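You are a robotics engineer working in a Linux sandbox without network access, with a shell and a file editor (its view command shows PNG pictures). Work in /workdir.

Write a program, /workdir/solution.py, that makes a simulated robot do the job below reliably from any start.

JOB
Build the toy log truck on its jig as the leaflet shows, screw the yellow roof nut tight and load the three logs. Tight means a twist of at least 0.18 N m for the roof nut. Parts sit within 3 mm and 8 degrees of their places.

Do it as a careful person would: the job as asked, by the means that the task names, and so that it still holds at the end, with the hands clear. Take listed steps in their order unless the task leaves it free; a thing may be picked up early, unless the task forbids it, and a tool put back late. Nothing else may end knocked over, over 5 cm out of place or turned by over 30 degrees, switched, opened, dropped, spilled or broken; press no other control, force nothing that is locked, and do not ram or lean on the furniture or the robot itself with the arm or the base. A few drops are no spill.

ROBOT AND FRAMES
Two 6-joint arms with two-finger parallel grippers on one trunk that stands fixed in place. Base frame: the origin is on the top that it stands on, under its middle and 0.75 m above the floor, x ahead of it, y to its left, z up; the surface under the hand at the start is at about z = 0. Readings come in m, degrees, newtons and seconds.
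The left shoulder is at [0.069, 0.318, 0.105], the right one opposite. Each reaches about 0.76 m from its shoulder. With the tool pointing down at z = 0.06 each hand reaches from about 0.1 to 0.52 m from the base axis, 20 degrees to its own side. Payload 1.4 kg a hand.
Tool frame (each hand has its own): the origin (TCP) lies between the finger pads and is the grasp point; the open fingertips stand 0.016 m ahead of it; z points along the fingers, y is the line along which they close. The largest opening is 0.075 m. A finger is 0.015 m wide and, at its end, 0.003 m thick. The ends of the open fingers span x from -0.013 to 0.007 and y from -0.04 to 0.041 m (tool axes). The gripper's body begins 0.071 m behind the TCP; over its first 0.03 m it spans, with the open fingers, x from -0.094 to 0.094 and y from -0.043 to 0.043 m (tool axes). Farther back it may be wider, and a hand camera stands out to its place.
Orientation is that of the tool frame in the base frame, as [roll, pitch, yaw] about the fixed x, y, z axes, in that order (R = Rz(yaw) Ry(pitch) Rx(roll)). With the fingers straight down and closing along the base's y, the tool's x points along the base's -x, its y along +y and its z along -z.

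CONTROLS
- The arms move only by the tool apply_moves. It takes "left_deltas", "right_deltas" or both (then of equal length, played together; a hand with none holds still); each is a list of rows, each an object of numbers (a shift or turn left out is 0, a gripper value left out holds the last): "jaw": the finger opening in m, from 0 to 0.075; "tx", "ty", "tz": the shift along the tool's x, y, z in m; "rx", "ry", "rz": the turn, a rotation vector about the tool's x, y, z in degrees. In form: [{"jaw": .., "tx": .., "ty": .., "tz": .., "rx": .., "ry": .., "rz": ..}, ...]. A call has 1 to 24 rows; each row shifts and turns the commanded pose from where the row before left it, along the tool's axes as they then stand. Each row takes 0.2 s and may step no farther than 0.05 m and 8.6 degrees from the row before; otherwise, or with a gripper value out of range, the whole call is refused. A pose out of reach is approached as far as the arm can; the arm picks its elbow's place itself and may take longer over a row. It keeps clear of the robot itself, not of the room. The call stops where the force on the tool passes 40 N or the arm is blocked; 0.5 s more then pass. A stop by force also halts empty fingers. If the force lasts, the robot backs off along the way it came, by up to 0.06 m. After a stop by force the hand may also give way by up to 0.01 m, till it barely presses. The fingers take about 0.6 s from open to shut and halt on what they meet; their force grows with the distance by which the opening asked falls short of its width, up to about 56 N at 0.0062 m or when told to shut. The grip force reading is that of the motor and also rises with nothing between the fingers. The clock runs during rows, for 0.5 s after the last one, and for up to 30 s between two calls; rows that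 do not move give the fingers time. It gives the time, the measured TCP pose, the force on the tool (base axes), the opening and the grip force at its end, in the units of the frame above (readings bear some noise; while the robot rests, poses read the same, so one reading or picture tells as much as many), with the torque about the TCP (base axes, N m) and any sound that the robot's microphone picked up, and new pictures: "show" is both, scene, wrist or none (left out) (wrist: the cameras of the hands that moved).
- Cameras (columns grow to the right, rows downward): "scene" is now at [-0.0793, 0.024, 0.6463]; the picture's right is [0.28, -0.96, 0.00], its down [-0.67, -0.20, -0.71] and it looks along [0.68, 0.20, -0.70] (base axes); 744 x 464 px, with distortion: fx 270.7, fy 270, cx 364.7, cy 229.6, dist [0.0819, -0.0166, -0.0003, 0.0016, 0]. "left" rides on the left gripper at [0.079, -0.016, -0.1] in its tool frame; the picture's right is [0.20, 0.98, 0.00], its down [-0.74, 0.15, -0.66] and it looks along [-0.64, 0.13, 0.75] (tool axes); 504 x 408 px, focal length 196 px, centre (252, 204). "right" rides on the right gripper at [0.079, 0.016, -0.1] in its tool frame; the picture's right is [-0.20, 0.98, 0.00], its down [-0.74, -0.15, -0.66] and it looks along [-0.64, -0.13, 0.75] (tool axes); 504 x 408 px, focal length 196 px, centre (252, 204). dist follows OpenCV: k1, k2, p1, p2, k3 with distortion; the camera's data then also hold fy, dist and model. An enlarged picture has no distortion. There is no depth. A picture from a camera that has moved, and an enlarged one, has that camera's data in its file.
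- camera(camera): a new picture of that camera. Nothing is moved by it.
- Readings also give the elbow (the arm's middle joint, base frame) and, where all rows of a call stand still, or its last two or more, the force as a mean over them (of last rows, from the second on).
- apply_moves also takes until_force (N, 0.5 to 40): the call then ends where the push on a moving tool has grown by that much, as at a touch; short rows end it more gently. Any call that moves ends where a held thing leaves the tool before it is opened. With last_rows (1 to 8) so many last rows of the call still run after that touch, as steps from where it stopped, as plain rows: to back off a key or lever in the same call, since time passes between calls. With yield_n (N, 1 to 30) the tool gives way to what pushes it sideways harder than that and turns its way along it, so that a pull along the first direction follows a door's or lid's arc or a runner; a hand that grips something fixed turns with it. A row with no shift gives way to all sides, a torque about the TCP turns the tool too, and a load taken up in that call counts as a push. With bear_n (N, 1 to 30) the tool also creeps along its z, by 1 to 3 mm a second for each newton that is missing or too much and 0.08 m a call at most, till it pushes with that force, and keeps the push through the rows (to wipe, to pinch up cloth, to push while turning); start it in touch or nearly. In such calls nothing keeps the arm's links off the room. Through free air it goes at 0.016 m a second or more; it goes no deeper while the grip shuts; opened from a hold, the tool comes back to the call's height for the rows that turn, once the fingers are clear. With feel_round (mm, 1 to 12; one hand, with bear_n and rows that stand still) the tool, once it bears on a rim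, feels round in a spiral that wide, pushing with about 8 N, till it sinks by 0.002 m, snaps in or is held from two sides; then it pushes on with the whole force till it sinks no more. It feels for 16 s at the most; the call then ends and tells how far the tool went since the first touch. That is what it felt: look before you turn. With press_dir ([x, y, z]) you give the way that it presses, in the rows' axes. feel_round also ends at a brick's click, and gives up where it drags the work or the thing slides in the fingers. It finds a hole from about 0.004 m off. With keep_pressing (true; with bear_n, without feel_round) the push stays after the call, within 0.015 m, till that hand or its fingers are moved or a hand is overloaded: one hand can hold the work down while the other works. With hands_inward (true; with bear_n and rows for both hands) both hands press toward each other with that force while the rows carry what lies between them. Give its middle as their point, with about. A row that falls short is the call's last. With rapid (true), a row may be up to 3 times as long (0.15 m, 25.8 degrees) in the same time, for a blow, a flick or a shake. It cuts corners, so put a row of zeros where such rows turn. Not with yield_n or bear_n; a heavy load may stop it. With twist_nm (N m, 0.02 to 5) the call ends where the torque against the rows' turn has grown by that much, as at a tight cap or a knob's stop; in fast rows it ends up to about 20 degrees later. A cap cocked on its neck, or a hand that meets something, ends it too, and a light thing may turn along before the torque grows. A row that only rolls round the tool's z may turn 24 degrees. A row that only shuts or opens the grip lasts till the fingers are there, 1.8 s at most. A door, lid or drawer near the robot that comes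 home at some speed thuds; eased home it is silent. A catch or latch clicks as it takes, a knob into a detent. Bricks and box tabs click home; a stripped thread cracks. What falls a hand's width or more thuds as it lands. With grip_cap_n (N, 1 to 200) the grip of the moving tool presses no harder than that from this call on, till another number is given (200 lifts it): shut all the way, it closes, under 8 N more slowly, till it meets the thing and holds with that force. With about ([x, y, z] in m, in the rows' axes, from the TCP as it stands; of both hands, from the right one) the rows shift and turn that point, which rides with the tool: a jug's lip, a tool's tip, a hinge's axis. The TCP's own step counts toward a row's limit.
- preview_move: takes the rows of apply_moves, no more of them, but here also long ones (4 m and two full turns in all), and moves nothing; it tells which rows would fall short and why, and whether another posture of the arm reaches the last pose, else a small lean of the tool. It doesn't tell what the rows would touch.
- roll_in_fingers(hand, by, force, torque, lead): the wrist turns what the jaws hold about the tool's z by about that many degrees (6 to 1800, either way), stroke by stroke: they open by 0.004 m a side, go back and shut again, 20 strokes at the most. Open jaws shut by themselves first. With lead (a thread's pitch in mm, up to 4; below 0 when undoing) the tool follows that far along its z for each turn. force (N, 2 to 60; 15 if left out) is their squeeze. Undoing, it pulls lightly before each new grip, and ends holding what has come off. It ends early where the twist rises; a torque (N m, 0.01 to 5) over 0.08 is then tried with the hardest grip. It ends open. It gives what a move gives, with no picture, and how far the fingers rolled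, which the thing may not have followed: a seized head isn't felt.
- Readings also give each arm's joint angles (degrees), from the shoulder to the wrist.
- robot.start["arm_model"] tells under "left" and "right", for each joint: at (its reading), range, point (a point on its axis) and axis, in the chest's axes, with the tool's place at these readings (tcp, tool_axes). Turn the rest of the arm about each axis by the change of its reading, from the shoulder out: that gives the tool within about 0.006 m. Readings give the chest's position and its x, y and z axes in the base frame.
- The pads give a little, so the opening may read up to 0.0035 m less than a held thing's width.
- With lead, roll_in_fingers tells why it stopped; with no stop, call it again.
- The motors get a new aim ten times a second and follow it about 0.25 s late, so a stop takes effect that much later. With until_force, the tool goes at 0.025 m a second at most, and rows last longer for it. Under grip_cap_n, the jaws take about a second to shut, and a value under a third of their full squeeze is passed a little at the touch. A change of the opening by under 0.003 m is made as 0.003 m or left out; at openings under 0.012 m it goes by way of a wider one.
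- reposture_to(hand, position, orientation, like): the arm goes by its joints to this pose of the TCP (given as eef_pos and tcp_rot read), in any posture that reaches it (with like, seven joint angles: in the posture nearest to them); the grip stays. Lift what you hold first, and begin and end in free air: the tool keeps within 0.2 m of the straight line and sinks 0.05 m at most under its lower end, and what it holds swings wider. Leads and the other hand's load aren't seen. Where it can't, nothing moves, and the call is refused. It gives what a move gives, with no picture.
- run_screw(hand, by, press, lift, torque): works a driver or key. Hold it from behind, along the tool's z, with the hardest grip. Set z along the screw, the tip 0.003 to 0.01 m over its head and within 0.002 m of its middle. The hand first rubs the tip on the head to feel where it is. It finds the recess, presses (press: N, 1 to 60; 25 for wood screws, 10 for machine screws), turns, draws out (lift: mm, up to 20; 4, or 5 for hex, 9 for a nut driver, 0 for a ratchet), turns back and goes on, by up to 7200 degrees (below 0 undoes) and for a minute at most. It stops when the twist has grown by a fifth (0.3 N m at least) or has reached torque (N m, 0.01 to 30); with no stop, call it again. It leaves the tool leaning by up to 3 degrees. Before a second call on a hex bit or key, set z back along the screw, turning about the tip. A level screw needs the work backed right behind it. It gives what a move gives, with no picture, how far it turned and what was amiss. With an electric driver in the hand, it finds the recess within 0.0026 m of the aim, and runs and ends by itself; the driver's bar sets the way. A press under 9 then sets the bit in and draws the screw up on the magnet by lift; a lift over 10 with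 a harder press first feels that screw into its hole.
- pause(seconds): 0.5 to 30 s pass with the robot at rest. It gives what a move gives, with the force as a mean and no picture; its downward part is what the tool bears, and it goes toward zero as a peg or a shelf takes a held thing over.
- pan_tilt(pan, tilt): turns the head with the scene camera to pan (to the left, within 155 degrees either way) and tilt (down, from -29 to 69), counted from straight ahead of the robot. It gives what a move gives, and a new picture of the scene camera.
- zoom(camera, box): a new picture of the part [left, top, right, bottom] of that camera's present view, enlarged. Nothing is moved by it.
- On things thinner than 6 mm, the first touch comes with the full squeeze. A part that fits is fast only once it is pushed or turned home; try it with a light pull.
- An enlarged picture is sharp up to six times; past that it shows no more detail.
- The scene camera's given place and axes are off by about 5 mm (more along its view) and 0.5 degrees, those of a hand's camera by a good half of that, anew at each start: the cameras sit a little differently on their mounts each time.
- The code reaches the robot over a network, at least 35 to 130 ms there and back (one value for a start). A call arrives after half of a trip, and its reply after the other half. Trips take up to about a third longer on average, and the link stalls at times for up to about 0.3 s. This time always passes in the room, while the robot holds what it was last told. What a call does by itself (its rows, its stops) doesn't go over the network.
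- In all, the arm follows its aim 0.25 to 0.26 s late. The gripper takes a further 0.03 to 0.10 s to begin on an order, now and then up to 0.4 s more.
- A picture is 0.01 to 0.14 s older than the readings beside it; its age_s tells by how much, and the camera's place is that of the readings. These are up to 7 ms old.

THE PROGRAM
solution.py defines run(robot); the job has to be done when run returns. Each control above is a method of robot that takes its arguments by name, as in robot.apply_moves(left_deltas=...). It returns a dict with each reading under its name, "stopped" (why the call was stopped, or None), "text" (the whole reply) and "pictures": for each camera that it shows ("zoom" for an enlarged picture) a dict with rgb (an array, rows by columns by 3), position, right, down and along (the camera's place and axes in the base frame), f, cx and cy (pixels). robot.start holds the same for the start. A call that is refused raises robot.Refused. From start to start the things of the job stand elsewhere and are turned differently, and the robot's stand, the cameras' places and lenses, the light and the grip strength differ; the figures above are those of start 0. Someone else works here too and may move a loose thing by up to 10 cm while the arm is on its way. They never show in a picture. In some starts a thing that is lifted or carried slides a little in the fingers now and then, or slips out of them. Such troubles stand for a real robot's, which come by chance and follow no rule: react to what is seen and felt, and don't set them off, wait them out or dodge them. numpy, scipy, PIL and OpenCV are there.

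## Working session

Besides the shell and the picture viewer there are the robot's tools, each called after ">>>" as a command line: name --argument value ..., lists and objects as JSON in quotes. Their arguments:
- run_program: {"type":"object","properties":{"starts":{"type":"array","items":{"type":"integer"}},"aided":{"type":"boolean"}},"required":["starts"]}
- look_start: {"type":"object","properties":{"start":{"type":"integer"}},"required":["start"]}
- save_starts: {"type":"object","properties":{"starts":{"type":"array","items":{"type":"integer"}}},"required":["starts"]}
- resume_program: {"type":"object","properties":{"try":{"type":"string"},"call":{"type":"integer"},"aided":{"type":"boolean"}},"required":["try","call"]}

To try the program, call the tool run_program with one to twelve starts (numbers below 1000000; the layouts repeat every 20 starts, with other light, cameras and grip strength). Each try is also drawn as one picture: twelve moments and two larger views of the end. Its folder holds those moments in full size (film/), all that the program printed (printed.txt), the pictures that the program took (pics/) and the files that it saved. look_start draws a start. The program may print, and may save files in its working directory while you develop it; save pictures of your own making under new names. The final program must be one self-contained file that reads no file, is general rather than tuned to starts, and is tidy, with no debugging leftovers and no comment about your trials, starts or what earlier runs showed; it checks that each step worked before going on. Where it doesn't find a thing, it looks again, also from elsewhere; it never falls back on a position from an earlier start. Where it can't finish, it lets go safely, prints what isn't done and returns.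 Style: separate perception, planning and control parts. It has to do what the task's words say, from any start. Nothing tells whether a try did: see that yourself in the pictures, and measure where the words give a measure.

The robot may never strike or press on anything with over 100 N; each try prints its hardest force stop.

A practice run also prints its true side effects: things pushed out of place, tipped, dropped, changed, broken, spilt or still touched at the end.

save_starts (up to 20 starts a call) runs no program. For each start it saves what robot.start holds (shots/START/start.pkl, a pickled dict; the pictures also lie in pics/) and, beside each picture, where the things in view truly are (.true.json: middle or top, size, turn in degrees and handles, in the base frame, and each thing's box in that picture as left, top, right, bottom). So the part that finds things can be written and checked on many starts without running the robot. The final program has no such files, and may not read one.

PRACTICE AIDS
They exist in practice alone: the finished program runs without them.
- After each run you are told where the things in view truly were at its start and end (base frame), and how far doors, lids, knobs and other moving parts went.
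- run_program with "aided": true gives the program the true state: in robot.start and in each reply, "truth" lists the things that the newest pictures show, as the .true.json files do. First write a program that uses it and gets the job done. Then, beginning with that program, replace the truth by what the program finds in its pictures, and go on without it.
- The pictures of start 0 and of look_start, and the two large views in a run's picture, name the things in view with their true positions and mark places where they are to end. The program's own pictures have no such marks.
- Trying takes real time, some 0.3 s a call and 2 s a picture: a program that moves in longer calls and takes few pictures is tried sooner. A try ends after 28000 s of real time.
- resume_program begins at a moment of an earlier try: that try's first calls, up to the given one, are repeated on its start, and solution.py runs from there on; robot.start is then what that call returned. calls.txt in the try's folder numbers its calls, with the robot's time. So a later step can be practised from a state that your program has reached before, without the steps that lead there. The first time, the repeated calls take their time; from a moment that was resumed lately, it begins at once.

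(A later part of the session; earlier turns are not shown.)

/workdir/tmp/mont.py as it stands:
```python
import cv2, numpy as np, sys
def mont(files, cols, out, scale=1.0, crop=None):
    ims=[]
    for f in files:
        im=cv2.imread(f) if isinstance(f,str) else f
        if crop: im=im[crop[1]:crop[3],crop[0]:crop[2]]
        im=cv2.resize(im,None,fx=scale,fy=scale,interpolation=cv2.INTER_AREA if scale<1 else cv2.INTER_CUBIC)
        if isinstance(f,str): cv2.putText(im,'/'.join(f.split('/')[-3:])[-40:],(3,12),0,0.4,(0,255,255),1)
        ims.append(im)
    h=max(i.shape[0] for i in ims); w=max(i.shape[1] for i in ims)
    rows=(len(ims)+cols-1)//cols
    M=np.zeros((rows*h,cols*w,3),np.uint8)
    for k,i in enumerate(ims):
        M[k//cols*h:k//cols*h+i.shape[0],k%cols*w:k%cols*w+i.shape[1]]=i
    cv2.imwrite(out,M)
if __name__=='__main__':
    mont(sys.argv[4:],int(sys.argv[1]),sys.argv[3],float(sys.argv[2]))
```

```bash
cd /workdir && cat src/f_kinematics.py src/g_belief.py
```

```text
# ======================================================================================================
# The arm's model
# ======================================================================================================

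def angle_about(axis, a, b):
    """The turn about an axis that brings a into line with b; a and b may be stacks of vectors."""
    return np.arctan2(np.sum((a @ skew(axis).T) * b, -1), np.sum(a * b, -1) - (a @ axis) * (b @ axis))


def spin(axis, angles, vectors):
    """Stacks of vectors turned about an axis by their angles."""
    along = (vectors @ axis)[..., None] * axis
    return along + (vectors - along) * np.cos(angles)[..., None] + vectors @ skew(axis).T * np.sin(angles)[..., None]


class Kinematics:
    """Six joints: a turn about the upright, three parallel pitches, and two wrist axes that meet."""

    def __init__(self, model, chest):
        self.used = [i for i, axis in enumerate(model["axis"]) if any(axis)]
        self.rest = np.array(model["at"])[self.used] * DEG
        self.limits = np.array(model["range"])[self.used] * DEG
        self.points = transform(chest, np.array(model["point"])[self.used])
        self.axes = unit(np.array(model["axis"])[self.used]) @ chest[:3, :3].T
        self.tool = chest @ frame(model["tcp"], Rotation.from_matrix(np.transpose(model["tool_axes"])).as_matrix())
        self.wrist = self.points[5] + self.axes[5] * (self.axes[5] @ (self.points[4] - self.points[5]))
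        self.base = self.points[0]

    def joint_motion(self, joint, change):
        axes = rotation(self.axes[joint] * change)
        return frame(self.points[joint] - axes @ self.points[joint], axes)

    def links(self, joints):
        """How far each link has moved from where it lies in the model."""
        motions = [self.joint_motion(i, change) for i, change in enumerate(joints - self.rest)]
        return list(itertools.accumulate(motions, np.matmul))

    def forward(self, joints):
        return self.links(joints)[-1] @ self.tool

    def screws(self, joints):
        """A point on each joint's axis, and the axis."""
        links = self.links(joints)
        points = np.array([transform(link, point) for link, point in zip(links, self.points)])
        return points, np.array([link[:3, :3] @ axis for link, axis in zip(links, self.axes)])

    def inverse(self, poses):
        """The joint angles with the elbow up for a pose or a stack of poses; NaN beyond the arm's length."""
        motions = poses @ inverse(self.tool)
        upright, normal, bend, roll = self.axes[[0, 1, 4, 5]]
        wrist = motions[..., :3, :3] @ self.wrist + motions[..., :3, 3] - self.base
        swing = angle_about(upright, self.wrist - self.base, wrist)
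        aimed, sideways = (spin(upright, -swing, motions[..., :3, :3] @ axis) for axis in (roll, bend))
        pitch = angle_about(normal, roll, aimed)
        bent = angle_about(bend, roll, spin(normal, -pitch, aimed))
        rolled = angle_about(roll, bend, spin(bend, -bent, spin(normal, -pitch, sideways)))
        upper, lower = self.points[2] - self.points[1], self.points[3] - self.points[2]
        span = spin(upright, -swing, wrist) + self.base - self.points[1] - spin(normal, pitch, self.wrist - self.points[3])
        cosine = (np.sum(span ** 2, -1) - upper @ upper - lower @ lower) / (2 * np.sqrt((upper @ upper) * (lower @ lower)))
        at_rest = angle_about(normal, upper, lower)
        elbow = np.sign(at_rest) * np.arccos(np.where(np.abs(cosine) < 0.97, cosine, np.nan)) - at_rest
        shoulder = angle_about(normal, upper + spin(normal, elbow, lower), span)
        joints = self.rest + np.stack([swing, shoulder, elbow, pitch - shoulder - elbow, bent, rolled], -1)
        return (joints + np.pi) % (2 * np.pi) - np.pi

    def margin(self, joints):
        """The least angle left to a joint's end."""
        return np.nan_to_num(np.minimum(joints - self.limits[:, 0], self.limits[:, 1] - joints).min(-1), nan=-np.pi)

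    def limbs(self):
        """Rough shapes of the foot, the upper arm and the forearm, each with the link that carries it."""
        def limb(start, end, radius):
            axes, length = rotation_between(Z, unit(end - start)), np.linalg.norm(end - start) / MM
            rod = turned([(radius, -radius * 0.7), (radius, length + radius * 0.7)], corners=8)
            return Shape().solid(transform(frame(start / MM, axes), rod), "black")

        foot = self.base * (1, 1, 0)
        return [(limb(foot, foot + Z * self.points[1, 2], 50), 0), (limb(self.points[1], self.points[2], 45), 1),
                (limb(self.points[2], self.points[3], 55), 2), (limb(self.points[3], self.wrist, 40), 3)]


def tool_axes(facing, lean=0.0):
    """Fingers down, the camera looking along `facing`, and the fingers leaning that way by `lean`."""
    return rotation(Z * facing) @ rotation(-Y * lean) @ np.diag([-1.0, 1.0, -1.0])


# ======================================================================================================
# Perception: one Kalman filter over the cameras, the arm's errors and the poses of all things
# ======================================================================================================

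class Node:
    """An uncertain pose in its parent's frame, or in the base frame if it has no parent."""

    def __init__(self, pose, parent=None):
        self.pose, self.parent, self.span = pose, parent, None

    def world(self):
        return self.pose if self.parent is None else self.parent.world() @ self.pose

    def twists(self):
        """What each of the node's unknowns does to its pose, as a step about the base's origin."""
        axes = np.eye(3) if self.parent is None else self.parent.world()[:3, :3]
        return carry(-self.world()[:3, 3]) @ block_diag(axes, axes)

    def correct(self, step):
        self.pose = nudged(self.pose, step)


class Thing(Node):
    def __init__(self, kind, pose, parent=None):
        super().__init__(pose, parent)
        self.kind, self.shape = kind, kind.shape
        self.missed, self.supports = 0, {}


class Hand(Node):
    """The true tool pose. Each joint is off its reading by a fixed offset, by sag and by some wandering play."""
    OFFSET, SAG, PLAY = np.full(6, 2.0 * DEG), np.full(6, 4 * DEG), np.array([0.35, 0.3, 0.3, 0.4, 0.4, 0.4]) * DEG

    def __init__(self, kinematics, reading):
        super().__init__(reading)
        self.kinematics, self.joints, self.errors = kinematics, kinematics.inverse(reading), np.zeros(18)

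    def effect(self, joints):
        points, axes = self.kinematics.screws(joints)
        weight = transform(self.kinematics.forward(joints), (-0.03, 0, -0.1))
        return np.hstack([np.eye(6), np.diag(np.sum(axes * np.cross(weight - points, -Z), 1)), np.eye(6)])

    def true_joints(self):
        return self.joints + self.effect(self.joints) @ self.errors

    def twists(self):
        points, axes = self.kinematics.screws(self.true_joints())
        return np.vstack([np.cross(points, axes).T, axes.T]) @ self.effect(self.joints)

    def correct(self, step):
        self.errors += step
        self.pose = self.kinematics.forward(self.true_joints())

    def joints_for(self, poses):
        """What the joints must read for the tool to truly be at a pose, or at a stack of poses."""
        joints = self.kinematics.inverse(poses)
        return joints - self.effect(joints if joints.ndim == 1 and np.isfinite(joints).all() else self.joints) @ self.errors


class Belief:
    def __init__(self):
        self.nodes, self.covariance = [], np.zeros((0, 0))

    def add(self, node, covariance):
        node.span = slice(len(self.covariance), len(self.covariance) + len(covariance))
        self.nodes.append(node)
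        self.covariance = block_diag(self.covariance, covariance)
        return node

    def reset(self, node, pose, parent, covariance):
        node.pose, node.parent = pose, parent
        self.covariance[node.span, :] = self.covariance[:, node.span] = 0
        self.covariance[node.span, node.span] = covariance

    def loosen(self, node, covariance):
        self.covariance[node.span, node.span] += covariance

    def move_hand(self, hand, reading):
        """Takes a new reading; the farther the joints went, the less of their play is still known."""
        joints = hand.kinematics.inverse(reading)
        moved = np.abs(joints - hand.joints)
        kept = np.exp(-moved / (6 * DEG) - moved.sum() / (60 * DEG) - 0.005)
        play = slice(hand.span.stop - 6, hand.span.stop)
        self.covariance[play, :] *= kept[:, None]
        self.covariance[:, play] *= kept
        self.covariance[play, play] += np.diag(hand.PLAY ** 2 * (1 - kept ** 2))
        hand.joints = joints
        hand.correct(np.r_[np.zeros(12), (kept - 1) * hand.errors[12:]])

    def rates(self, node, viewer):
        """How the unknowns move a node as it is seen from another."""
        rates = np.zeros((6, len(self.covariance)))
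        for sign, link in ((1, node), (-1, viewer)):
            while link is not None:
                rates[:, link.span] += sign * link.twists()
                link = link.parent
        return carry(node.world()[:3, 3]) @ rates

    def expect(self, node, viewer):
        rates = self.rates(node, viewer)
        return Fit(node.world(), rates @ self.covariance @ rates.T + spread(0.01, 0.01))

    def absorb(self, node, viewer, fit):
        """Takes in a fit that was made with expect(node, viewer) as its prior."""
        rates, prior = self.rates(node, viewer), self.expect(node, viewer)
        gain = self.covariance @ rates.T @ np.linalg.inv(prior.spread)
        viewpoint = viewer.world()
        for _ in range(2):
            step = gain @ difference(fit.pose, viewpoint @ inverse(viewer.world()) @ node.world())
            for other in self.nodes:
                other.correct(step[other.span])
        self.covariance -= gain @ (prior.spread - fit.spread) @ gain.T
        self.covariance = (self.covariance + self.covariance.T) / 2


def tool_reading(reply, side="left"):
    return frame(reply[f"{side}_eef_pos"], Rotation.from_euler("xyz", reply[f"{side}_tcp_rot"], degrees=True).as_matrix())


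def camera_reading(picture):
    axes = np.column_stack([picture["right"], picture["down"], picture["along"]])
    return frame(picture["position"], Rotation.from_matrix(axes).as_matrix())


class Bench:
    """All that is known: the working hand, the cameras, and the things found so far."""

    def __init__(self, start):
        chest = frame(start["chest position"], np.transpose(start["chest axes"]))
        self.kinematics = Kinematics(start["arm_model"]["left"], chest)
        self.limbs = self.kinematics.limbs()
        self.idle_hand = hand_shape(0.075), tool_reading(start, "right")
        self.mount = inverse(tool_reading(start)) @ camera_reading(start["pictures"]["left"])
        self.belief = Belief()
        self.hand = self.belief.add(Hand(self.kinematics, tool_reading(start)),
                                    np.diag(np.r_[Hand.OFFSET, Hand.SAG, Hand.PLAY] ** 2))
        self.cameras = {"left": self.belief.add(Node(self.mount, self.hand), spread(3, 0.35)),
                        "scene": self.belief.add(Node(camera_reading(start["pictures"]["scene"])), spread(5, 0.5))}
        self.opening = start["left_width"]
        self.things = []

    def add(self, kind, pose, covariance, parent=None):
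        self.things.append(self.belief.add(Thing(kind, pose, parent), covariance))
        return self.things[-1]

    def all(self, kind):
        return [thing for thing in self.things if thing.kind is kind]

    def one(self, kind):
        return next(iter(self.all(kind)), None)

    def held(self):
        return next((thing for thing in self.things if thing.parent is self.hand), None)

    def bodies(self, *without):
        return [(thing.shape, thing.world()) for thing in self.things if thing not in without]

    def robot_screens(self, camera):
        """The robot's own parts that can come into a camera's view."""
        screens = [(hand_shape(round(self.opening, 3), camera == "scene"), self.hand.pose)]
        if camera == "scene":
            links = self.kinematics.links(self.hand.true_joints())
            screens += [(shape, links[index]) for shape, index in self.limbs]
        return screens

    def level(self, point):
        """The height of the mat or the table under a point."""
        local = transform(inverse(self.one(MAT).pose), point)
        return MAT_TOP * MM if np.all(np.abs(local[:2]) < np.array(MAT_SIZE) * MM / 2) else 0.0
```

```bash
cd /workdir && cat src/h_eyes.py src/j_arm.py
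```

```text
# ======================================================================================================
# Perception: taking pictures and keeping the bench up to date with them
# ======================================================================================================

CONFIRMED = 0.42
SLIPPED = spread((4, 0.6, 4), (1.5, 7, 1.5))
PUSHED = spread((4, 4, 2), (1.5, 1.5, 4))


def corners(middle, half_size):
    return np.asarray(middle) + np.array(list(itertools.product((-1, 1), repeat=3))) * half_size


def overlap(shape, pose, other, other_pose):
    """How deep two shapes lie in each other; below zero, a lower bound of the gap between them."""
    change = inverse(other_pose) @ pose
    gap = np.linalg.norm(transform(change, shape.middle) - other.middle) - shape.radius - other.radius
    if gap > 0.02:
        return -gap
    return -min(other.clearance(transform(change, shape.probes)).min(),
                shape.clearance(transform(inverse(change), other.probes)).min())


class Eyes:
    def __init__(self, robot, bench):
        self.robot, self.bench, self.belief = robot, bench, bench.belief
        self.lenses = {camera: robot.start["pictures"][camera] for camera in bench.cameras}
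        self.mat_colours = {}

    def zoom_box(self, camera, points):
        """The part of the camera's whole picture that holds the points."""
        lens = self.lenses[camera]
        size = np.array(lens["rgb"].shape[1::-1])
        if points is None:
            return [0, 0, *size.tolist()]
        local = transform(inverse(self.bench.cameras[camera].world()), points)
        local[:, 2] = np.maximum(local[:, 2], 0.6 * np.linalg.norm(local[:, :2], axis=1))
        matrix = np.array([[lens["f"], 0, lens["cx"]], [0, lens.get("fy", lens["f"]), lens["cy"]], [0, 0, 1]])
        pixels = cv2.projectPoints(local, np.zeros(3), np.zeros(3), matrix, np.float64(lens.get("dist", np.zeros(5))))[0]
        low, high = np.clip(pixels.min((0, 1)), 0, size), np.clip(pixels.max((0, 1)), 0, size)
        half = size / 2 * np.clip(((high - low) / size).max(), 1 / 6 if camera == "scene" else 1 / 3.5, 1)
        middle = np.clip((low + high) / 2, half, size - half)
        return [int(value) for value in np.r_[middle - half, middle + half]]

    def picture(self, camera, points=None):
        """A new view in balanced colours, enlarged to the points if any are given."""
        bench = self.bench
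        picture = self.robot.zoom(camera=camera, box=self.zoom_box(camera, points))["pictures"]["zoom"]
        if camera == "left":
            self.belief.move_hand(bench.hand, camera_reading(picture) @ inverse(bench.mount))
        view, mat = View.of(picture, bench.cameras[camera].world()), bench.one(MAT)
        colour = mat and mat_colour(view, mat.pose, self.screens(camera, mat))
        if colour is not None:
            self.mat_colours[camera] = colour
        return view.balanced(self.mat_colours.get(camera, MAT_COLOUR))

    def screens(self, camera, thing=None):
        return self.bench.bodies(thing, self.bench.one(MAT)) + self.bench.robot_screens(camera)

    def aim_head(self, point):
        scene = self.bench.cameras["scene"]
        sight = point - scene.pose[:3, 3]
        tilt = np.clip(np.arctan2(-sight[2], np.hypot(*sight[:2])) / DEG, -29, 69)
        picture = self.robot.pan_tilt(pan=float(np.arctan2(sight[1], sight[0]) / DEG), tilt=float(tilt))["pictures"]["scene"]
        pose = camera_reading(picture) @ inverse(camera_reading(self.lenses["scene"])) @ scene.pose
        self.lenses["scene"] = picture
        self.belief.reset(scene, pose, None, spread(5, 0.5))

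    def sight(self, view, camera, thing, doubt=None):
        """Measures a thing in a view. With `doubt` it may also have jumped by about that much."""
        viewer, screens = self.bench.cameras[camera], self.screens(camera, thing)
        view.pose = viewer.world()
        fit = align(view, thing.shape, self.belief.expect(thing, viewer), screens)
        if doubt is not None and fit.count and fit.support < 0.9 * thing.supports.get(camera, 1):
            before = self.belief.covariance.copy()
            self.belief.loosen(thing, doubt)
            second = align(view, thing.shape, self.belief.expect(thing, viewer), screens)
            if second.count > 20 and second.support > max(fit.support + 0.08, CONFIRMED):
                fit = second
            else:
                self.belief.covariance = before
        if fit.support > CONFIRMED:
            self.belief.absorb(thing, viewer, fit)
            thing.missed, thing.supports[camera] = 0, fit.support
        elif fit.count > 40 and fit.support < 0.25:
            thing.missed += 1
        view.pose = viewer.world()
        return fit

    def look(self, camera, points=None, watched=(), landmarks=5):
        """Takes a picture and measures the watched things and the most prominent others: their fits."""
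        view = self.picture(camera, points)
        return self.study(view, camera, watched, landmarks)

    def study(self, view, camera, watched=(), landmarks=5):
        prominence = {}
        for thing in self.bench.things:
            if thing.kind not in (JIG, LEAFLET) and not thing.missed:
                pixels, depths = view.project(transform(thing.world(), thing.shape.probes[::4]))
                prominence[thing] = np.sum((view.contains(pixels) & (depths > 0)) / depths ** 2) / (1 + 9 * (thing.kind is MAT))
        others = sorted((thing for thing in prominence if prominence[thing] and thing not in watched), key=prominence.get)
        fits = {}
        for thing in sorted([*others[::-1][:landmarks], *watched], key=lambda thing: -prominence.get(thing, 0)):
            doubt = None if thing not in watched else SLIPPED if thing.parent is self.bench.hand else PUSHED
            fits[thing] = self.sight(view, camera, thing, doubt)
        return fits

    def calibrate_mount(self):
        """Finds where the hand camera sits from the outline of the empty fingers."""
        bench, camera = self.bench, self.bench.cameras["left"]
        shape = finger_shape(bench.opening)
        view = self.picture("left", transform(bench.hand.pose, shape.points))
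        fit = align(view, shape, self.belief.expect(bench.hand, camera), ())
        if fit.support > CONFIRMED:
            self.belief.absorb(bench.hand, camera, fit)
        return fit.support > CONFIRMED

    def find_mat(self):
        """Finds the mat and turns the head to it."""
        for _ in range(2):
            found = find_mat(self.picture("scene"))
            if found is None:
                return False
            self.aim_head(found[0][:3, 3])
        self.mat_colours["scene"] = found[1]
        self.bench.add(MAT, found[0], spread((8, 8, 0.1), (0.02, 0.02, 1.5)))
        self.look("scene")
        return True

    def find_leaflet(self):
        """Looks for the leaflet behind the mat."""
        view, mat = self.picture("scene"), self.bench.one(MAT)
        places = [mat.pose @ frame((MAT_SIZE[0] * MM / 2 + 0.03, y, 0)) for y in np.arange(-0.4, 0.45, 0.1)]
        priors = [Fit(pose, spread((20, 35, 0.3), (0.2, 0.2, 2))) for pose in places]
        best = max((align(view, LEAFLET.shape, prior, self.screens("scene")) for prior in priors), key=lambda fit: fit.support)
        if best.support > CONFIRMED:
            self.bench.add(LEAFLET, best.pose, spread(3, 0.5))

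    def candidates(self, view, camera, kind):
        """(score, fit) for each place in a view where a thing of this kind may lie."""
        bench, screens = self.bench, self.screens(camera)
        rim = Shape().solid(block(*np.outer(np.add(MAT_SIZE, 40), (-0.5, 0.5)), (0, 40)), "mat")
        zone = view.silhouette(rim.solids, bench.one(MAT).pose) | (camera == "left" or kind.paint not in ("wood", "pine"))
        found = []
        for rest in kind.rests:
            for fit in detect(view, kind, rest, bench.level, zone, screens):
                whole = view.contains(view.project(transform(fit.pose, kind.shape.points))[0]).mean()
                painted = paint_cover(view, kind, fit.pose)
                found.append((fit.support * whole * min(painted / 0.6, 1) * fit.count / (fit.count + 3) - rest.rarity, fit))
        return found

    def is_free(self, kind, pose):
        return all(overlap(kind.shape, pose, other.shape, other.world()) < 3 * MM for other in self.bench.things
                   if other.kind is not MAT and (kind, other.kind) != (STAKE, RACK))

    def adopt(self, views, camera, kind, least_score):
        """Adds the best-looking things of a kind to the bench, as far as some are missing."""
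        bench = self.bench
        found = [(*candidate, view) for view in views for candidate in self.candidates(view, camera, kind)]
        for score, fit, view in sorted(found, key=lambda item: -item[0]):
            if score > least_score and len(bench.all(kind)) < kind.count and self.is_free(kind, fit.pose):
                thing = bench.add(kind, fit.pose, RESTING)
                if kind is CHASSIS:
                    bench.add(JIG, np.eye(4), spread(1, 0.5), thing)
                self.sight(view, camera, thing)

    def survey(self, kinds, least_score=0.5):
        """Searches the mat and its surroundings, through the scene camera, for missing things of these kinds."""
        mat = self.bench.one(MAT)
        views = [self.picture("scene", transform(mat.pose, corners((0, y, 0.02), (0.23, 0.2, 0.02))))
                 for y in np.linspace(-0.33, 0.33, 4)]
        for view in views:
            self.study(view, "scene")
        for kind in kinds:
            for view in views:
                view.pose = self.bench.cameras["scene"].world()
            if len(self.bench.all(kind)) < kind.count:
                self.adopt(views, "scene", kind, least_score)


# ======================================================================================================
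# Control: the working arm
# ======================================================================================================

class Blocked(Exception):
    """A move was stopped or fell short."""


class Arm:
    """Brings the true hand to poses. `aim` is the commanded pose, which the soft joints trail."""
    FRICTION = np.array([0.25, 0.25, 0.25, 0.4, 0.4, 0.4]) * DEG

    def __init__(self, robot, bench):
        self.robot, self.bench, self.hand, self.kinematics = robot, bench, bench.hand, bench.kinematics
        self.reply, self.aim = robot.start, tool_reading(robot.start)

    def _note(self, reply):
        self.reply, self.bench.opening = reply, reply["left_width"]
        self.bench.belief.move_hand(self.hand, tool_reading(reply))

    def _rows(self, aims):
        rows, last = [], self.aim
        for aim in aims:
            step = difference(aim, last)
            count = int(max(np.linalg.norm(step[:3]) / 0.045, np.linalg.norm(step[3:]) / (8 * DEG))) + 1
            for _ in range(count):
                local = step.reshape(2, 3) @ last[:3, :3] / count
                rows.append(dict(zip(("tx", "ty", "tz", "rx", "ry", "rz"), np.r_[local[0], local[1] / DEG].tolist())))
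                last = nudged(last, step / count)
        return rows

    def _play(self, joint_aims, **options):
        """Commands the joints through a series of angles."""
        aims = [self.kinematics.forward(joints) for joints in joint_aims]
        rows = self._rows(aims)
        for first in range(0, len(rows), 24):
            self._note(self.robot.apply_moves(left_deltas=rows[first:first + 24], **options))
            if self.reply["stopped"] or "out of reach" in self.reply["text"]:
                self.aim = tool_reading(self.reply)
                raise Blocked(self.reply["stopped"] or "out of reach")
        self.aim = aims[-1]

    def lead(self):
        """How far each joint's command lies beyond its reading."""
        return self.kinematics.inverse(self.aim) - self.hand.joints

    def follow(self, poses):
        """Moves along true hand poses in one go."""
        lead = self.lead()
        self._play([self.hand.joints_for(pose) + lead for pose in poses])

    def jaw(self, opening, **options):
        self._note(self.robot.apply_moves(left_deltas=[{"jaw": float(np.clip(opening, 0, 0.075))}], **options))
```

```bash
cd /workdir && cat tmp/hook.py tmp/e1.py tmp/lib.py tmp/show.py; ls tmp runs; ls runs/009_start7 runs/009_start7/* | head -60
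```

```text
# ---- dev hook -------------------------------------------------------------------------------------
import pickle, time, traceback
np.set_printoptions(precision=2, suppress=True, linewidth=220)
VIEWS = []; MOVES = []; T0 = time.time(); STATE = {}
OUT = open('log.txt', 'w')
def say(*a): print(f"[{STATE.get('t', 0):6.1f} c{STATE.get('n', 0)}]", *a, file=OUT, flush=True)
def mm(step): return np.r_[step[:3] / MM, step[3:] / DEG].round(1).tolist()
def snap(bench): return dict(things=[(t.kind.name, t.world().copy(), t.parent is bench.hand) for t in bench.things], hand=bench.hand.pose.copy(), opening=bench.opening, joints=bench.hand.joints.copy(), errors=bench.hand.errors.copy(), mount=bench.cameras['left'].pose.copy(), scene=bench.cameras['scene'].pose.copy())
_picture = Eyes.picture
def picture(self, camera, points=None):
    v = _picture(self, camera, points); STATE['bench'] = self.bench
    v.log = dict(i=len(VIEWS), camera=camera, jpg=cv2.imencode('.jpg', v.rgb.clip(0, 255).astype('u1')[:, :, ::-1], [1, 96, cv2.IMWRITE_JPEG_SAMPLING_FACTOR, cv2.IMWRITE_JPEG_SAMPLING_FACTOR_444])[1], focal=v.focal, centre=v.centre, before=snap(self.bench), pose0=v.pose, pose=v.pose, after=snap(self.bench), fits=[], tag=STATE.get('tag', ''), call=STATE.get('n', 0))
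    VIEWS.append(v.log); return v
Eyes.picture = picture
_sight = Eyes.sight
def sight(self, view, camera, thing, doubt=None):
    prior = self.belief.expect(thing, self.bench.cameras[camera])
    f = _sight(self, view, camera, thing, doubt)
    view.log['fits'].append((thing.kind.name, f.support, f.count, difference(f.pose, prior.pose), np.sqrt(np.diag(prior.spread)), np.sqrt(np.diag(f.spread))))
    view.log.update(pose=view.pose, after=snap(self.bench)); return f
Eyes.sight = sight
_study = Eyes.study
def study(self, view, camera, *a, **k):
    fits = _study(self, view, camera, *a, **k)
    say(f"  v{view.log['i']} {camera} f{view.focal:.0f}", '; '.join(f"{n[:5]} {s:.2f}/{c} d{np.linalg.norm(d[:3]) / MM:.1f},{np.linalg.norm(d[3:]) / DEG:.1f}" for n, s, c, d, _, _ in view.log['fits'] if c))
    return fits
Eyes.study = study
_note = Arm._note
def note(self, reply):
    _note(self, reply); STATE['t'] = reply.get('time', 0)
Arm._note = note
_play = Arm._play
def play(self, joint_aims, **k):
    q0 = self.hand.joints.copy(); a0 = self.kinematics.inverse(self.aim)
    try: _play(self, joint_aims, **k)
    except Blocked: say('BLOCKED', self.reply['text'][:300]); raise
    MOVES.append(dict(q0=q0, a0=a0, aims=np.array(joint_aims), q=self.hand.joints.copy(), force=self.reply['left_force'], moment=self.reply['left_moment'], tag=STATE.get('tag', ''), t=STATE['t']))
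Arm._play = play
class Counting:
    def __init__(s, r): s._r = r; s.start = r.start; s.Refused = r.Refused
    def __getattr__(s, n):
        f = getattr(s._r, n)
        def call(**k):
            STATE['n'] = STATE.get('n', 0) + 1
            r = f(**k)
            if 'truth' in r and r['truth']: STATE['truth'] = r['truth']
            if 'sound' in r.get('text', '').lower() or 'hear' in r.get('text', '').lower(): say('SOUND', [l for l in r['text'].split('\n') if 'sound' in l.lower() or 'hear' in l.lower()])
            return r
        return call
def guarded(main):
    def run(robot):
        try: main(Counting(robot))
        except Exception: traceback.print_exc(); print(traceback.format_exc())
        finally:
            pickle.dump(dict(log=VIEWS, moves=MOVES), open('log.pkl', 'wb')); print(f'cpu {time.process_time():.0f}s wall {time.time() - T0:.0f}s calls', STATE.get('n'), 'pics', len(VIEWS))
    return run
def report(bench):
    for t in bench.things:
        p = t.world(); say('   ', t.kind.name, (transform(p, t.shape.middle) / MM).round(1), f'yaw {heading(p) / DEG:.1f} z-axis', p[:3, 2])
def main(robot):
    bench = Bench(robot.start); eyes = Eyes(robot, bench); arm = Arm(robot, bench); k = bench.kinematics
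    def pol(a, r, z, f=None, lean=15): return frame([.06 + r * np.cos(a * DEG), .3 + r * np.sin(a * DEG), z], tool_axes((a if f is None else f) * DEG, lean * DEG))
    def go(p):
        q0, q1 = k.inverse(bench.hand.pose), k.inverse(p); assert k.margin(q1) > .03, q1 / DEG
        n = int(np.abs(q1 - q0).max() / (5 * DEG)) + 2
        arm.follow([k.forward(q0 + (q1 - q0) * s) for s in np.linspace(0, 1, n)[1:]])
    p = bench.hand.pose; a0 = np.arctan2(p[1, 3] - .3, p[0, 3] - .06) / DEG
    arm.follow([shifted(p, Z * .03)]); go(pol(a0, .33, .21, lean=18)); go(pol(75, .33, .21, lean=18))
    say('mat', eyes.find_mat()); eyes.find_leaflet()
    kinds = (CHASSIS, RACK, CAB, DECK, WHEELS, HOOD, ROOF, NUT, STACK, STAKE, LOG)
    eyes.survey(kinds); say([t.kind.name for t in bench.things])
    for a in (45, 5, -40):
        go(pol(a, .27, .19, lean=10)); eyes.look('left', landmarks=9); say(bench.hand.errors / DEG)
        for w in (.025, .075):
            arm.jaw(w); say('mount', eyes.calibrate_mount(), mm(difference(bench.cameras['left'].pose, bench.mount)))
    eyes.survey(kinds); report(bench)
    for a, r, z, f, l in ((-40, .3, .14, -90, 0), (-52, .21, .07, -140, 0), (-54, .17, .12, 20, 0), (-25, .25, .16, -80, 5), (10, .2, .17, 80, 5), (50, .3, .13, 0, 0), (50, .3, .13, 120, 0), (45, .45, .15, 45, 20), (10, .22, .19, 10, 10), (-30, .42, .15, -30, 20)):
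        go(pol(a, r, z, f, l)); eyes.look('left', landmarks=9); r < .22 and z < .13 and eyes.look('left', corners(transform(bench.one(NUT).world(), (0, 0, .01)), .02), [bench.one(NUT)]); say(bench.hand.errors / DEG)
    report(bench)
run = guarded(main)
import sys,pickle,json,glob,time
sys.path.insert(0,'/workdir/tmp')
for _f in sorted(glob.glob('/workdir/src/*.py')): exec(compile(open(_f).read(),_f,'exec'))
from mont import mont
np.set_printoptions(precision=4, suppress=True, linewidth=200)
def campose(z): return frame(z['position'],Rotation.from_matrix(np.array([z['right'],z['down'],z['along']]).T).as_matrix())
def P(x,y,z,yaw): return frame([x,y,z],rotation(Z*yaw*DEG))
def draw(view,items,scale=1,screens=True,gamma=0.75):
    im=cv2.resize((255*(view.rgb[:,:,::-1].clip(0,255)/255)**gamma).astype('u1'),None,fx=scale,fy=scale,interpolation=cv2.INTER_CUBIC)
    for k,(s,p) in enumerate(items):
        if not len(s.pairs): continue
        sm=sample_edges(view,s,p,[it for j,it in enumerate(items) if j!=k] if screens else (),spacing=3/scale,most=3000)
        px=view.project(transform(p,sm.points))[0]
        for u,v in (px+.5)*scale: im[int(v),int(u)]=(255,0,255)
    return im
# show.py RUN cols scale idx...   (idx: n, nb = before fit, nr = raw)
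exec(open('/workdir/tmp/lib.py').read())
KINDS={k.name:k for k in list(globals().values()) if isinstance(k,Kind)}
def load(run): return pickle.load(open(glob.glob(f'/workdir/runs/{run}*/log.pkl')[0],'rb'))
def view_of(e,when='after'): return View(np.float32(cv2.imdecode(e['jpg'],1)[:,:,::-1]),e['focal'],e['centre'],e['pose'] if when=='after' else e['pose0'])
def render(e,mode,scale):
    when='before' if mode=='b' else 'after'; v=view_of(e,when); s=e[when]
    items=[(KINDS[n].shape,p) for n,p,h in s['things']]+[(finger_shape(s['opening']),s['hand'])]
    if e['camera']=='scene' and mode!='r':
        b=Bench(pickle.load(open('/workdir/shots/0/start.pkl','rb'))); b.hand.joints=s['joints']; b.hand.correct(s['errors']); b.opening=s['opening']; items=items[:-1]+b.robot_screens('scene')
    im=draw(v,[] if mode=='r' else items,scale)
    cv2.putText(im,f"{e['i']}{mode} {e['tag']} c{e['call']}",(3,14),0,0.5,(0,255,255),1); return im
if __name__=='__main__' and len(sys.argv)>4:
    L=load(sys.argv[1])['log']; ims=[]
    for a in sys.argv[4:]:
        mode=a[-1] if a[-1] in 'br' else ''; ims.append(render(L[int(a.rstrip('br'))],mode,float(sys.argv[3])))
    mont(ims,int(sys.argv[2]),'/workdir/tmp/m.png')
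runs:
002_start0
003_start0
004_start0
005_start0
006_start0
007_start0
007_start1
007_start2
007_start3
007_start4
007_start5
007_start6
007_start7
007_start8
007_start9
008_start7
009_start7

tmp:
ba2.pkl
base.py
cam3.pkl
dev.py
e1.py
hook.py
lib.py
m.png
m1.png
models0.py
mont.py
ortho.py
paints.pkl
show.py
t1.py
t10.py
t11.py
t12.py
t13.py
t14.py
t15.py
t16.py
t2.py
t3.py
t4.py
t5.py
t6.py
t6b.py
t7.py
t8.py
t9.py
v.py
runs/009_start7/calls.txt
runs/009_start7/film.png
runs/009_start7/log.pkl
runs/009_start7/log.txt
runs/009_start7/printed.txt
runs/009_start7/solution.py

runs/009_start7:
calls.txt
film
film.png
log.pkl
log.txt
pics
printed.txt
solution.py

runs/009_start7/film:
00_0s.png
01_6s.png
02_11s.png
03_34s.png
04_39s.png
05_45s.png
06_61s.png
07_68s.png
08_73s.png
09_79s.png
10_90s.png
11_92s.png

runs/009_start7/pics:
000_left.json
000_left.png
000_right.json
000_right.png
000_scene.json
000_scene.png
005_zoom.json
005_zoom.png
006_scene.json
006_scene.png
007_zoom.json
007_zoom.png
008_scene.json
008_scene.png
009_zoom.json
009_zoom.png
010_zoom.json
010_zoom.png
011_zoom.json
011_zoom.png
012_zoom.json
012_zoom.png
013_zoom.json
013_zoom.png
014_zoom.json
014_zoom.png
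017_zoom.json
017_zoom.png
```

View /workdir/start0/pics/000_scene.png

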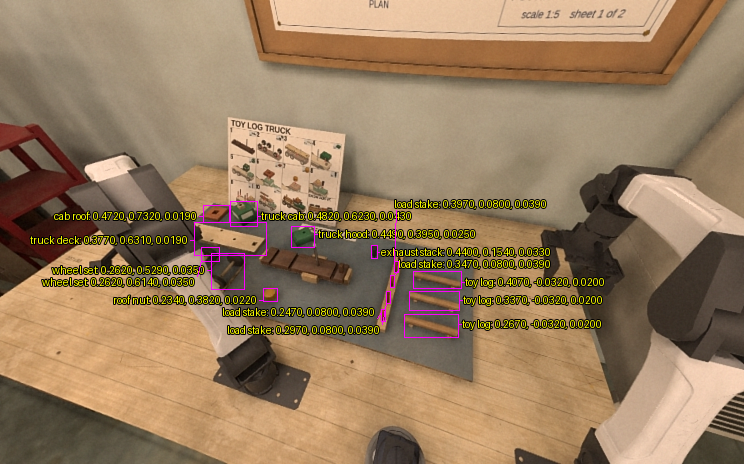

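```bash
cd /workdir && cat runs/009_start7/log.txt | cut -c1-260 | head -70; cat runs/009_start7/printed.txt | head; ls shots/0 shots/0/pics; cat shots/0/pics/000_scene.true.json | head -c 2500
```

```text
[   6.0 c8]   v2 scene f282 mat 0.72/168 d5.9,0.6
[   6.0 c8] mat True
[   6.0 c13]   v4 scene f545 mat 0.90/258 d0.8,0.1
[   6.0 c13]   v5 scene f676 mat 0.84/326 d0.3,0.0
[   6.0 c13]   v6 scene f811 mat 0.79/220 d0.4,0.0
[   6.0 c13]   v7 scene f946 mat 0.72/123 d0.0,0.0
[   6.0 c13] ['mat', 'leaflet', 'chassis', 'jig', 'stake rack', 'cab', 'deck', 'wheel set', 'hood', 'roof', 'roof nut', 'exhaust stack', 'stake', 'stake', 'stake', 'stake', 'log', 'log', 'log']
[  33.6 c15]   v8 left f196 wheel 0.70/124 d3.7,2.5; chass 0.67/296 d3.2,1.5; deck 0.80/136 d1.2,0.5; cab 0.89/56 d0.8,0.7; hood 0.65/46 d0.3,0.0; roof 0.83/45 d0.3,0.1; mat 0.41/24 d0.0,0.0
[  33.6 c15] [ 0.64 -0.4   0.58 -1.11  0.65 -0.62  0.   -0.42  0.58 -0.04 -0.   -0.    0.02 -0.01  0.01 -0.04  0.03 -0.02]
[  35.1 c17] mount True [-2.2, 0.1, 1.5, -0.1, 0.3, -0.2]
[  36.5 c19] mount True [-2.1, 0.1, 1.6, -0.1, 0.1, -0.2]
[  38.7 c21]   v11 left f196 chass 0.68/338 d5.4,0.7; wheel 0.62/138 d1.9,0.3; cab 0.72/122 d0.3,0.1; deck 0.83/160 d0.5,0.2; stake 0.76/102 d1.5,0.1; stake 0.86/24 d0.3,0.4; hood 0.69/53 d0.1,0.0; roof 0.79/57 d0.4,0.0
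[  38.7 c21] [ 1.17 -0.24  0.13 -1.13  0.94 -0.56  0.   -0.23  0.16 -0.03  0.03 -0.    0.2  -0.03 -0.11 -0.14  0.18  0.06]
[  40.1 c23] mount True [-2.2, -0.0, 1.5, -0.1, 0.2, -0.2]
[  41.2 c25] mount True [-2.2, -0.0, 1.5, -0.2, 0.2, -0.2]
[  43.6 c27]   v14 left f196 chass 0.61/339 d4.8,0.7; log 0.59/51 d0.9,0.3; log 0.67/32 d0.5,0.1; log 0.61/34 d0.1,0.1; cab 0.79/129 d1.1,0.2; stake 0.63/124 d0.2,0.1; stake 0.70/15 d0.4,0.2
[  43.6 c27] [ 1.29  0.24 -0.35 -1.19  1.21 -0.64  0.    0.2  -0.32  0.01  0.07  0.    0.18  0.08 -0.07 -0.2   0.52 -0.01]
[  45.0 c29] mount True [-2.3, -0.1, 1.5, -0.2, 0.3, -0.2]
[  46.1 c31] mount True [-2.2, -0.0, 1.5, -0.2, 0.2, -0.2]
[  46.1 c35]   v17 scene f545 log 0.75/73 d0.1,0.0; log 0.71/69 d0.1,0.3; log 0.67/65 d0.2,0.1; chass 0.65/151 d0.0,0.0
[  46.1 c35]   v18 scene f676 log 0.64/91 d0.1,0.0; log 0.74/85 d0.1,0.1; log 0.64/81 d0.2,0.0; chass 0.67/146 d0.0,0.0
[  46.1 c35]   v19 scene f811 chass 0.66/150 d0.0,0.0; cab 0.97/40 d0.0,0.0; stake 0.84/100 d0.3,0.2
[  46.1 c35]   v20 scene f952 chass 0.68/125 d0.0,0.0; roof 0.01/62 d0.0,0.0
[  46.1 c35]     mat [358.2 325.3   5.5] yaw -0.8 z-axis [ 0. -0.  1.]
[  46.1 c35]     leaflet [649.7 502.3 131.1] yaw -0.6 z-axis [-0. -0.  1.]
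[  46.1 c35]     chassis [349.  327.6  79.5] yaw -90.9 z-axis [ 0. -0.  1.]
[  46.1 c35]     jig [348.8 327.6  23.5] yaw -90.9 z-axis [ 0. -0.  1.]
[  46.1 c35]     stake rack [351.2  75.1  17.2] yaw -1.1 z-axis [-0. -0.  1.]
[  46.1 c35]     cab [455.3 309.2  44. ] yaw 20.4 z-axis [0. 0. 1.]
[  46.1 c35]     deck [387.5 626.2  19.9] yaw -90.8 z-axis [-0.  0.  1.]
[  46.1 c35]     wheel set [271.5 526.   35. ] yaw -177.4 z-axis [-1.    0.02  0.  ]
[  46.1 c35]     hood [467.3 645.9  26.1] yaw -23.0 z-axis [0. 0. 1.]
[  46.1 c35]     roof [504.  743.8  19.3] yaw 8.8 z-axis [-0.  0.  1.]
[  46.1 c35]     roof nut [161.6 163.3  14.5] yaw -178.5 z-axis [ 0.99 -0.16 -0.  ]
[  46.1 c35]     exhaust stack [445.5 -28.9  33. ] yaw -1.3 z-axis [-0. -0.  1.]
[  46.1 c35]     stake [299.6  76.   39. ] yaw 1.3 z-axis [ 0. -0.  1.]
[  46.1 c35]     stake [299.4  76.2  39. ] yaw 0.1 z-axis [0. 0. 1.]
[  46.1 c35]     stake [349.8  75.5  38.9] yaw 0.3 z-axis [-0. -0.  1.]
[  46.1 c35]     stake [400.   74.8  38.9] yaw -0.0 z-axis [-0.  0.  1.]
[  46.1 c35]     log [267.1 -35.1  20. ] yaw -114.5 z-axis [ 0.02  1.   -0.  ]
[  46.1 c35]     log [407.5 -37.   20. ] yaw -101.0 z-axis [ 0.02  1.   -0.  ]
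[  46.1 c35]     log [338.5 -36.3  20. ] yaw -96.4 z-axis [ 0.01  1.   -0.  ]
[  46.1 c35]     wheel set [273.1 695.1  35. ] yaw 178.9 z-axis [ 1.   -0.01 -0.  ]
[  52.4 c37]   v21 left f196 log 0.69/45 d1.7,0.3; log 0.76/43 d0.7,0.1; log 0.34/12 d0.3,0.1; roof  0.83/44 d2.0,0.4; chass 0.58/103 d1.3,0.1; stake 0.76/152 d0.8,0.0; stake 0.79/19 d0.2,0.6; stake 0.79/20 d0.1,0.3; stake 0.71/18 d0.2,0.3
[  52.4 c37] [ 1.35  0.3  -0.51 -1.11  1.21 -0.67  0.    0.45 -0.36 -0.04  0.06  0.    0.14  0.03 -0.06 -0.02  0.15  0.02]
[  55.0 c39]   v22 left f196 log 0.68/45 d3.2,0.5; log 0.64/64 d1.6,0.3; stake 0.67/27 d0.4,0.4; stake 0.78/44 d0.2,0.5; roof  0.83/40 d1.6,0.1; stake 0.65/152 d0.6,0.2; mat 0.66/27 d0.2,0.1
[  55.0 c40]   v23 left f685 roof  0.76/141 d0.2,0.2
[  55.0 c40] [ 1.44  0.72 -0.39 -1.22  1.31 -0.59  0.   -0.85 -0.61  0.04 -0.12 -0.    0.09  0.12  0.18 -0.07  0.2   0.13]
[  62.1 c43]   v24 left f196 log 0.49/66 d1.7,0.3; log 0.50/60 d2.0,0.4; chass 0.70/162 d3.0,0.5; log 0.70/56 d0.8,0.1; wheel 0.45/58 d0.3,0.0; wheel 0.42/91 d0.7,0.7; roof  0.55/32 d0.4,0.0; stake 0.45/47 d0.6,0.0; exhau 0.59/39 d0.5,1.4
[  62.1 c44]   v25 left f685 roof  0.51/112 d2.0,1.3; mat 0.64/138 d0.1,0.0
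[  62.1 c44] [ 1.54  0.46 -0.38 -1.26  1.62 -0.54  0.    0.16 -0.62  0.25  1.16 -0.01  0.11 -0.13  0.03 -0.17  0.71 -0.19]
[  67.8 c46]   v26 left f196 chass 0.63/347 d3.3,0.4; log 0.66/35 d0.5,0.1; log 0.68/33 d0.1,0.0; cab 0.83/130 d0.9,0.2; log 0.64/33 d0.4,0.1; roof  0.74/32 d1.8,0.2; stake 0.79/79 d0.4,0.0; stake 0.67/14 d0.0,0.2; stake 0.70/13 d0.0,0.2
[  67.8 c46] [ 1.61  0.46 -0.43 -1.22  1.6  -0.51  0.    0.2  -0.69  0.23  1.19 -0.01  0.39  0.   -0.14  0.09 -0.11  0.11]
[  73.2 c48]   v27 left f196 chass 0.67/317 d1.9,0.4; cab 0.82/184 d0.4,0.1; wheel 0.64/82 d0.9,0.1; wheel 0.53/59 d0.6,0.3; deck 0.58/58 d0.4,0.1; mat 0.36/16 d0.1,0.0
[  73.2 c48] [ 1.53  0.42 -0.42 -1.23  1.54 -0.64  0.    0.39 -0.74  0.18  1.08 -0.02 -0.04 -0.07  0.1  -0.02 -0.18 -0.22]
[  78.6 c50]   v28 left f196 wheel 0.62/167 d5.4,0.8; wheel 0.55/168 d2.7,1.0; chass 0.63/240 d1.3,0.3; cab 0.73/112 d0.5,0.1; deck 0.84/114 d0.2,0.1; hood 0.59/31 d0.1,0.1; mat 0.41/189 d0.3,0.1
[  78.6 c50] [ 1.48  0.34 -0.38 -1.2   1.34 -0.69  0.    0.71 -0.79  0.1   1.95 -0.02  0.01  0.07  0.09  0.03 -1.04  0.03]
[  83.8 c52]   v29 left f196 wheel 0.75/170 d3.3,0.6; wheel 0.55/61 d0.8,0.1; deck 0.85/211 d0.4,0.1; hood 0.74/30 d0.2,0.2; mat 0.26/31 d0.1,0.0
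[  83.8 c52] [ 1.43  0.26 -0.33 -1.18  1.32 -0.77  0.    0.93 -0.76 -0.02  1.84 -0.03 -0.03  0.03  0.21  0.2  -0.24 -0.12]
[  87.1 c54]   v30 left f196 wheel 0.65/183 d2.7,0.5; deck 0.78/181 d0.2,0.1; hood 0.60/80 d0.5,0.1; mat 0.74/57 d0.4,0.1
[  87.1 c54] [ 1.4   0.29 -0.38 -1.2   1.26 -0.75  0.    0.78 -0.47  0.31  1.86 -0.03 -0.18 -0.02  0.06  0.1  -0.53  0.29]
[  89.7 c56]   v31 left f196 chass 0.69/333 d2.2,0.4; wheel 0.63/136 d0.6,0.1; wheel 0.63/97 d0.4,0.1; cab 0.63/82 d0.0,0.0; deck 0.82/120 d0.2,0.0; stake 0.77/95 d0.2,0.0; stake 0.91/13 d0.2,0.7; hood 0.69/30 d0.0,0.0
[  89.7 c56] [ 1.38  0.27 -0.36 -1.21  1.25 -0.75  0.    0.82 -0.54  0.19  1.85 -0.03 -0.08 -0.01 -0.1  -0.13 -0.12  0.12]
[  92.3 c58]   v32 left f196 log 0.82/74 d3.2,0.4; log 0.67/69 d0.7,0.1; stake 0.72/25 d0.1,0.1; stake 0.78/26 d0.8,0.4; exhau 0.73/37 d0.2,0.6; stake 0.73/91 d0.4,0.1; cab 0.57/34 d2.2,0.3; mat 0.83/135 d0.3,0.1
[  92.3 c58] [ 1.36  0.18 -0.06 -1.18  1.3  -0.8   0.    1.   -1.82  0.24  2.02 -0.03  0.13 -0.06 -0.29  0.05  0.53 -0.07]
[  92.3 c58]     mat [359.1 325.8   5.5] yaw -0.9 z-axis [ 0. -0.  1.]
[  92.3 c58]     leaflet [649.7 502.3 131.1] yaw -0.6 z-axis [-0. -0.  1.]
[  92.3 c58]     chassis [350.  328.1  79.5] yaw -91.0 z-axis [ 0. -0.  1.]
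[  92.3 c58]     jig [349.7 328.1  23.5] yaw -91.0 z-axis [ 0. -0.  1.]
[  92.3 c58]     stake rack [351.2  75.7  17.7] yaw -1.1 z-axis [ 0. -0.  1.]
cpu 30s wall 100s calls 58 pics 33
shots/0:
pics
start.pkl

shots/0/pics:
000_left.json
000_left.png
000_left.true.json
000_right.json
000_right.png
000_right.true.json
000_scene.json
000_scene.png
000_scene.true.json
{"time_s": 0.0, "things": [{"name": "wheel set", "centre": [0.262, 0.529, 0.035], "size": [0.048, 0.048, 0.092], "yaw": -90.0, "tilt": 90, "foot_top_z": [0.01, 0.06], "box": [211, 253, 244, 289]}, {"name": "wheel set", "centre": [0.262, 0.614, 0.035], "size": [0.048, 0.048, 0.092], "yaw": -90.0, "tilt": 90, "foot_top_z": [0.01, 0.06], "box": [201, 247, 219, 261]}, {"name": "wheel set", "centre": [0.262, 0.699, 0.035], "size": [0.048, 0.048, 0.092], "yaw": -90.0, "tilt": 90, "foot_top_z": [0.01, 0.06]}, {"name": "truck deck", "centre": [0.377, 0.631, 0.019], "size": [0.258, 0.06, 0.016], "yaw": -90.0, "tilt": 0, "foot_top_z": [0.011, 0.027], "box": [194, 222, 266, 255]}, {"name": "truck cab", "centre": [0.482, 0.623, 0.043], "size": [0.054, 0.054, 0.064], "yaw": 61.0, "tilt": 0, "foot_top_z": [0.011, 0.075], "box": [230, 201, 257, 226]}, {"name": "truck hood", "centre": [0.449, 0.395, 0.025], "size": [0.058, 0.046, 0.028], "yaw": 136.0, "tilt": 0, "foot_top_z": [0.011, 0.039], "box": [291, 226, 314, 247]}, {"name": "cab roof", "centre": [0.472, 0.732, 0.019], "size": [0.058, 0.058, 0.015], "yaw": -90.0, "tilt": 0, "foot_top_z": [0.011, 0.026], "box": [203, 205, 229, 222]}, {"name": "exhaust stack", "centre": [0.44, 0.154, 0.033], "size": [0.019, 0.019, 0.044], "yaw": -134.0, "tilt": 0, "foot_top_z": [0.011, 0.055], "box": [371, 245, 377, 258]}, {"name": "load stake", "centre": [0.247, 0.08, 0.039], "size": [0.008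, 0.008, 0.056], "yaw": -90.0, "tilt": 0, "foot_top_z": [0.011, 0.067], "box": [381, 309, 385, 321]}, {"name": "load stake", "centre": [0.297, 0.08, 0.039], "size": [0.008, 0.008, 0.056], "yaw": -90.0, "tilt": 0, "foot_top_z": [0.011, 0.067], "box": [386, 291, 390, 303]}, {"name": "load stake", "centre": [0.347, 0.08, 0.039], "size": [0.008, 0.008, 0.056], "yaw": -90.0, "tilt": 0, "foot_top_z": [0.011, 0.067], "box": [390, 275, 394, 287]}, {"name": "load stake", "centre": [0.397, 0.08, 0.039], "size": [0.008, 0.008, 0.056], "yaw": -90.0, "tilt": 0, "foot_top_z": [0.011, 0.067], "box": [394, 261, 398, 272]}, {"name": "toy log", "centre": [0.267, -0.032, 0.02], "size": [0.018, 0.018, 0.124], "yaw": -148.0, "tilt": 90, "foot_top_z": [0.011, 0.029], "box": [404, 314, 458, 337]}, {"name": "toy log", "centre": [0.337, -0.032, 0.02], "size": [0.018, 0.018, 0.124], "yaw": -148.0, "tilt": 90, "foot_top_z": [0.011, 0.029], "box": [409, 291, 459, 310]}, {"name": "toy log", "centre": [0.407, -0.032, 0.02], "size": [0.018, 0.018, 0.124], "yaw": -147.0, "tilt": 9
```

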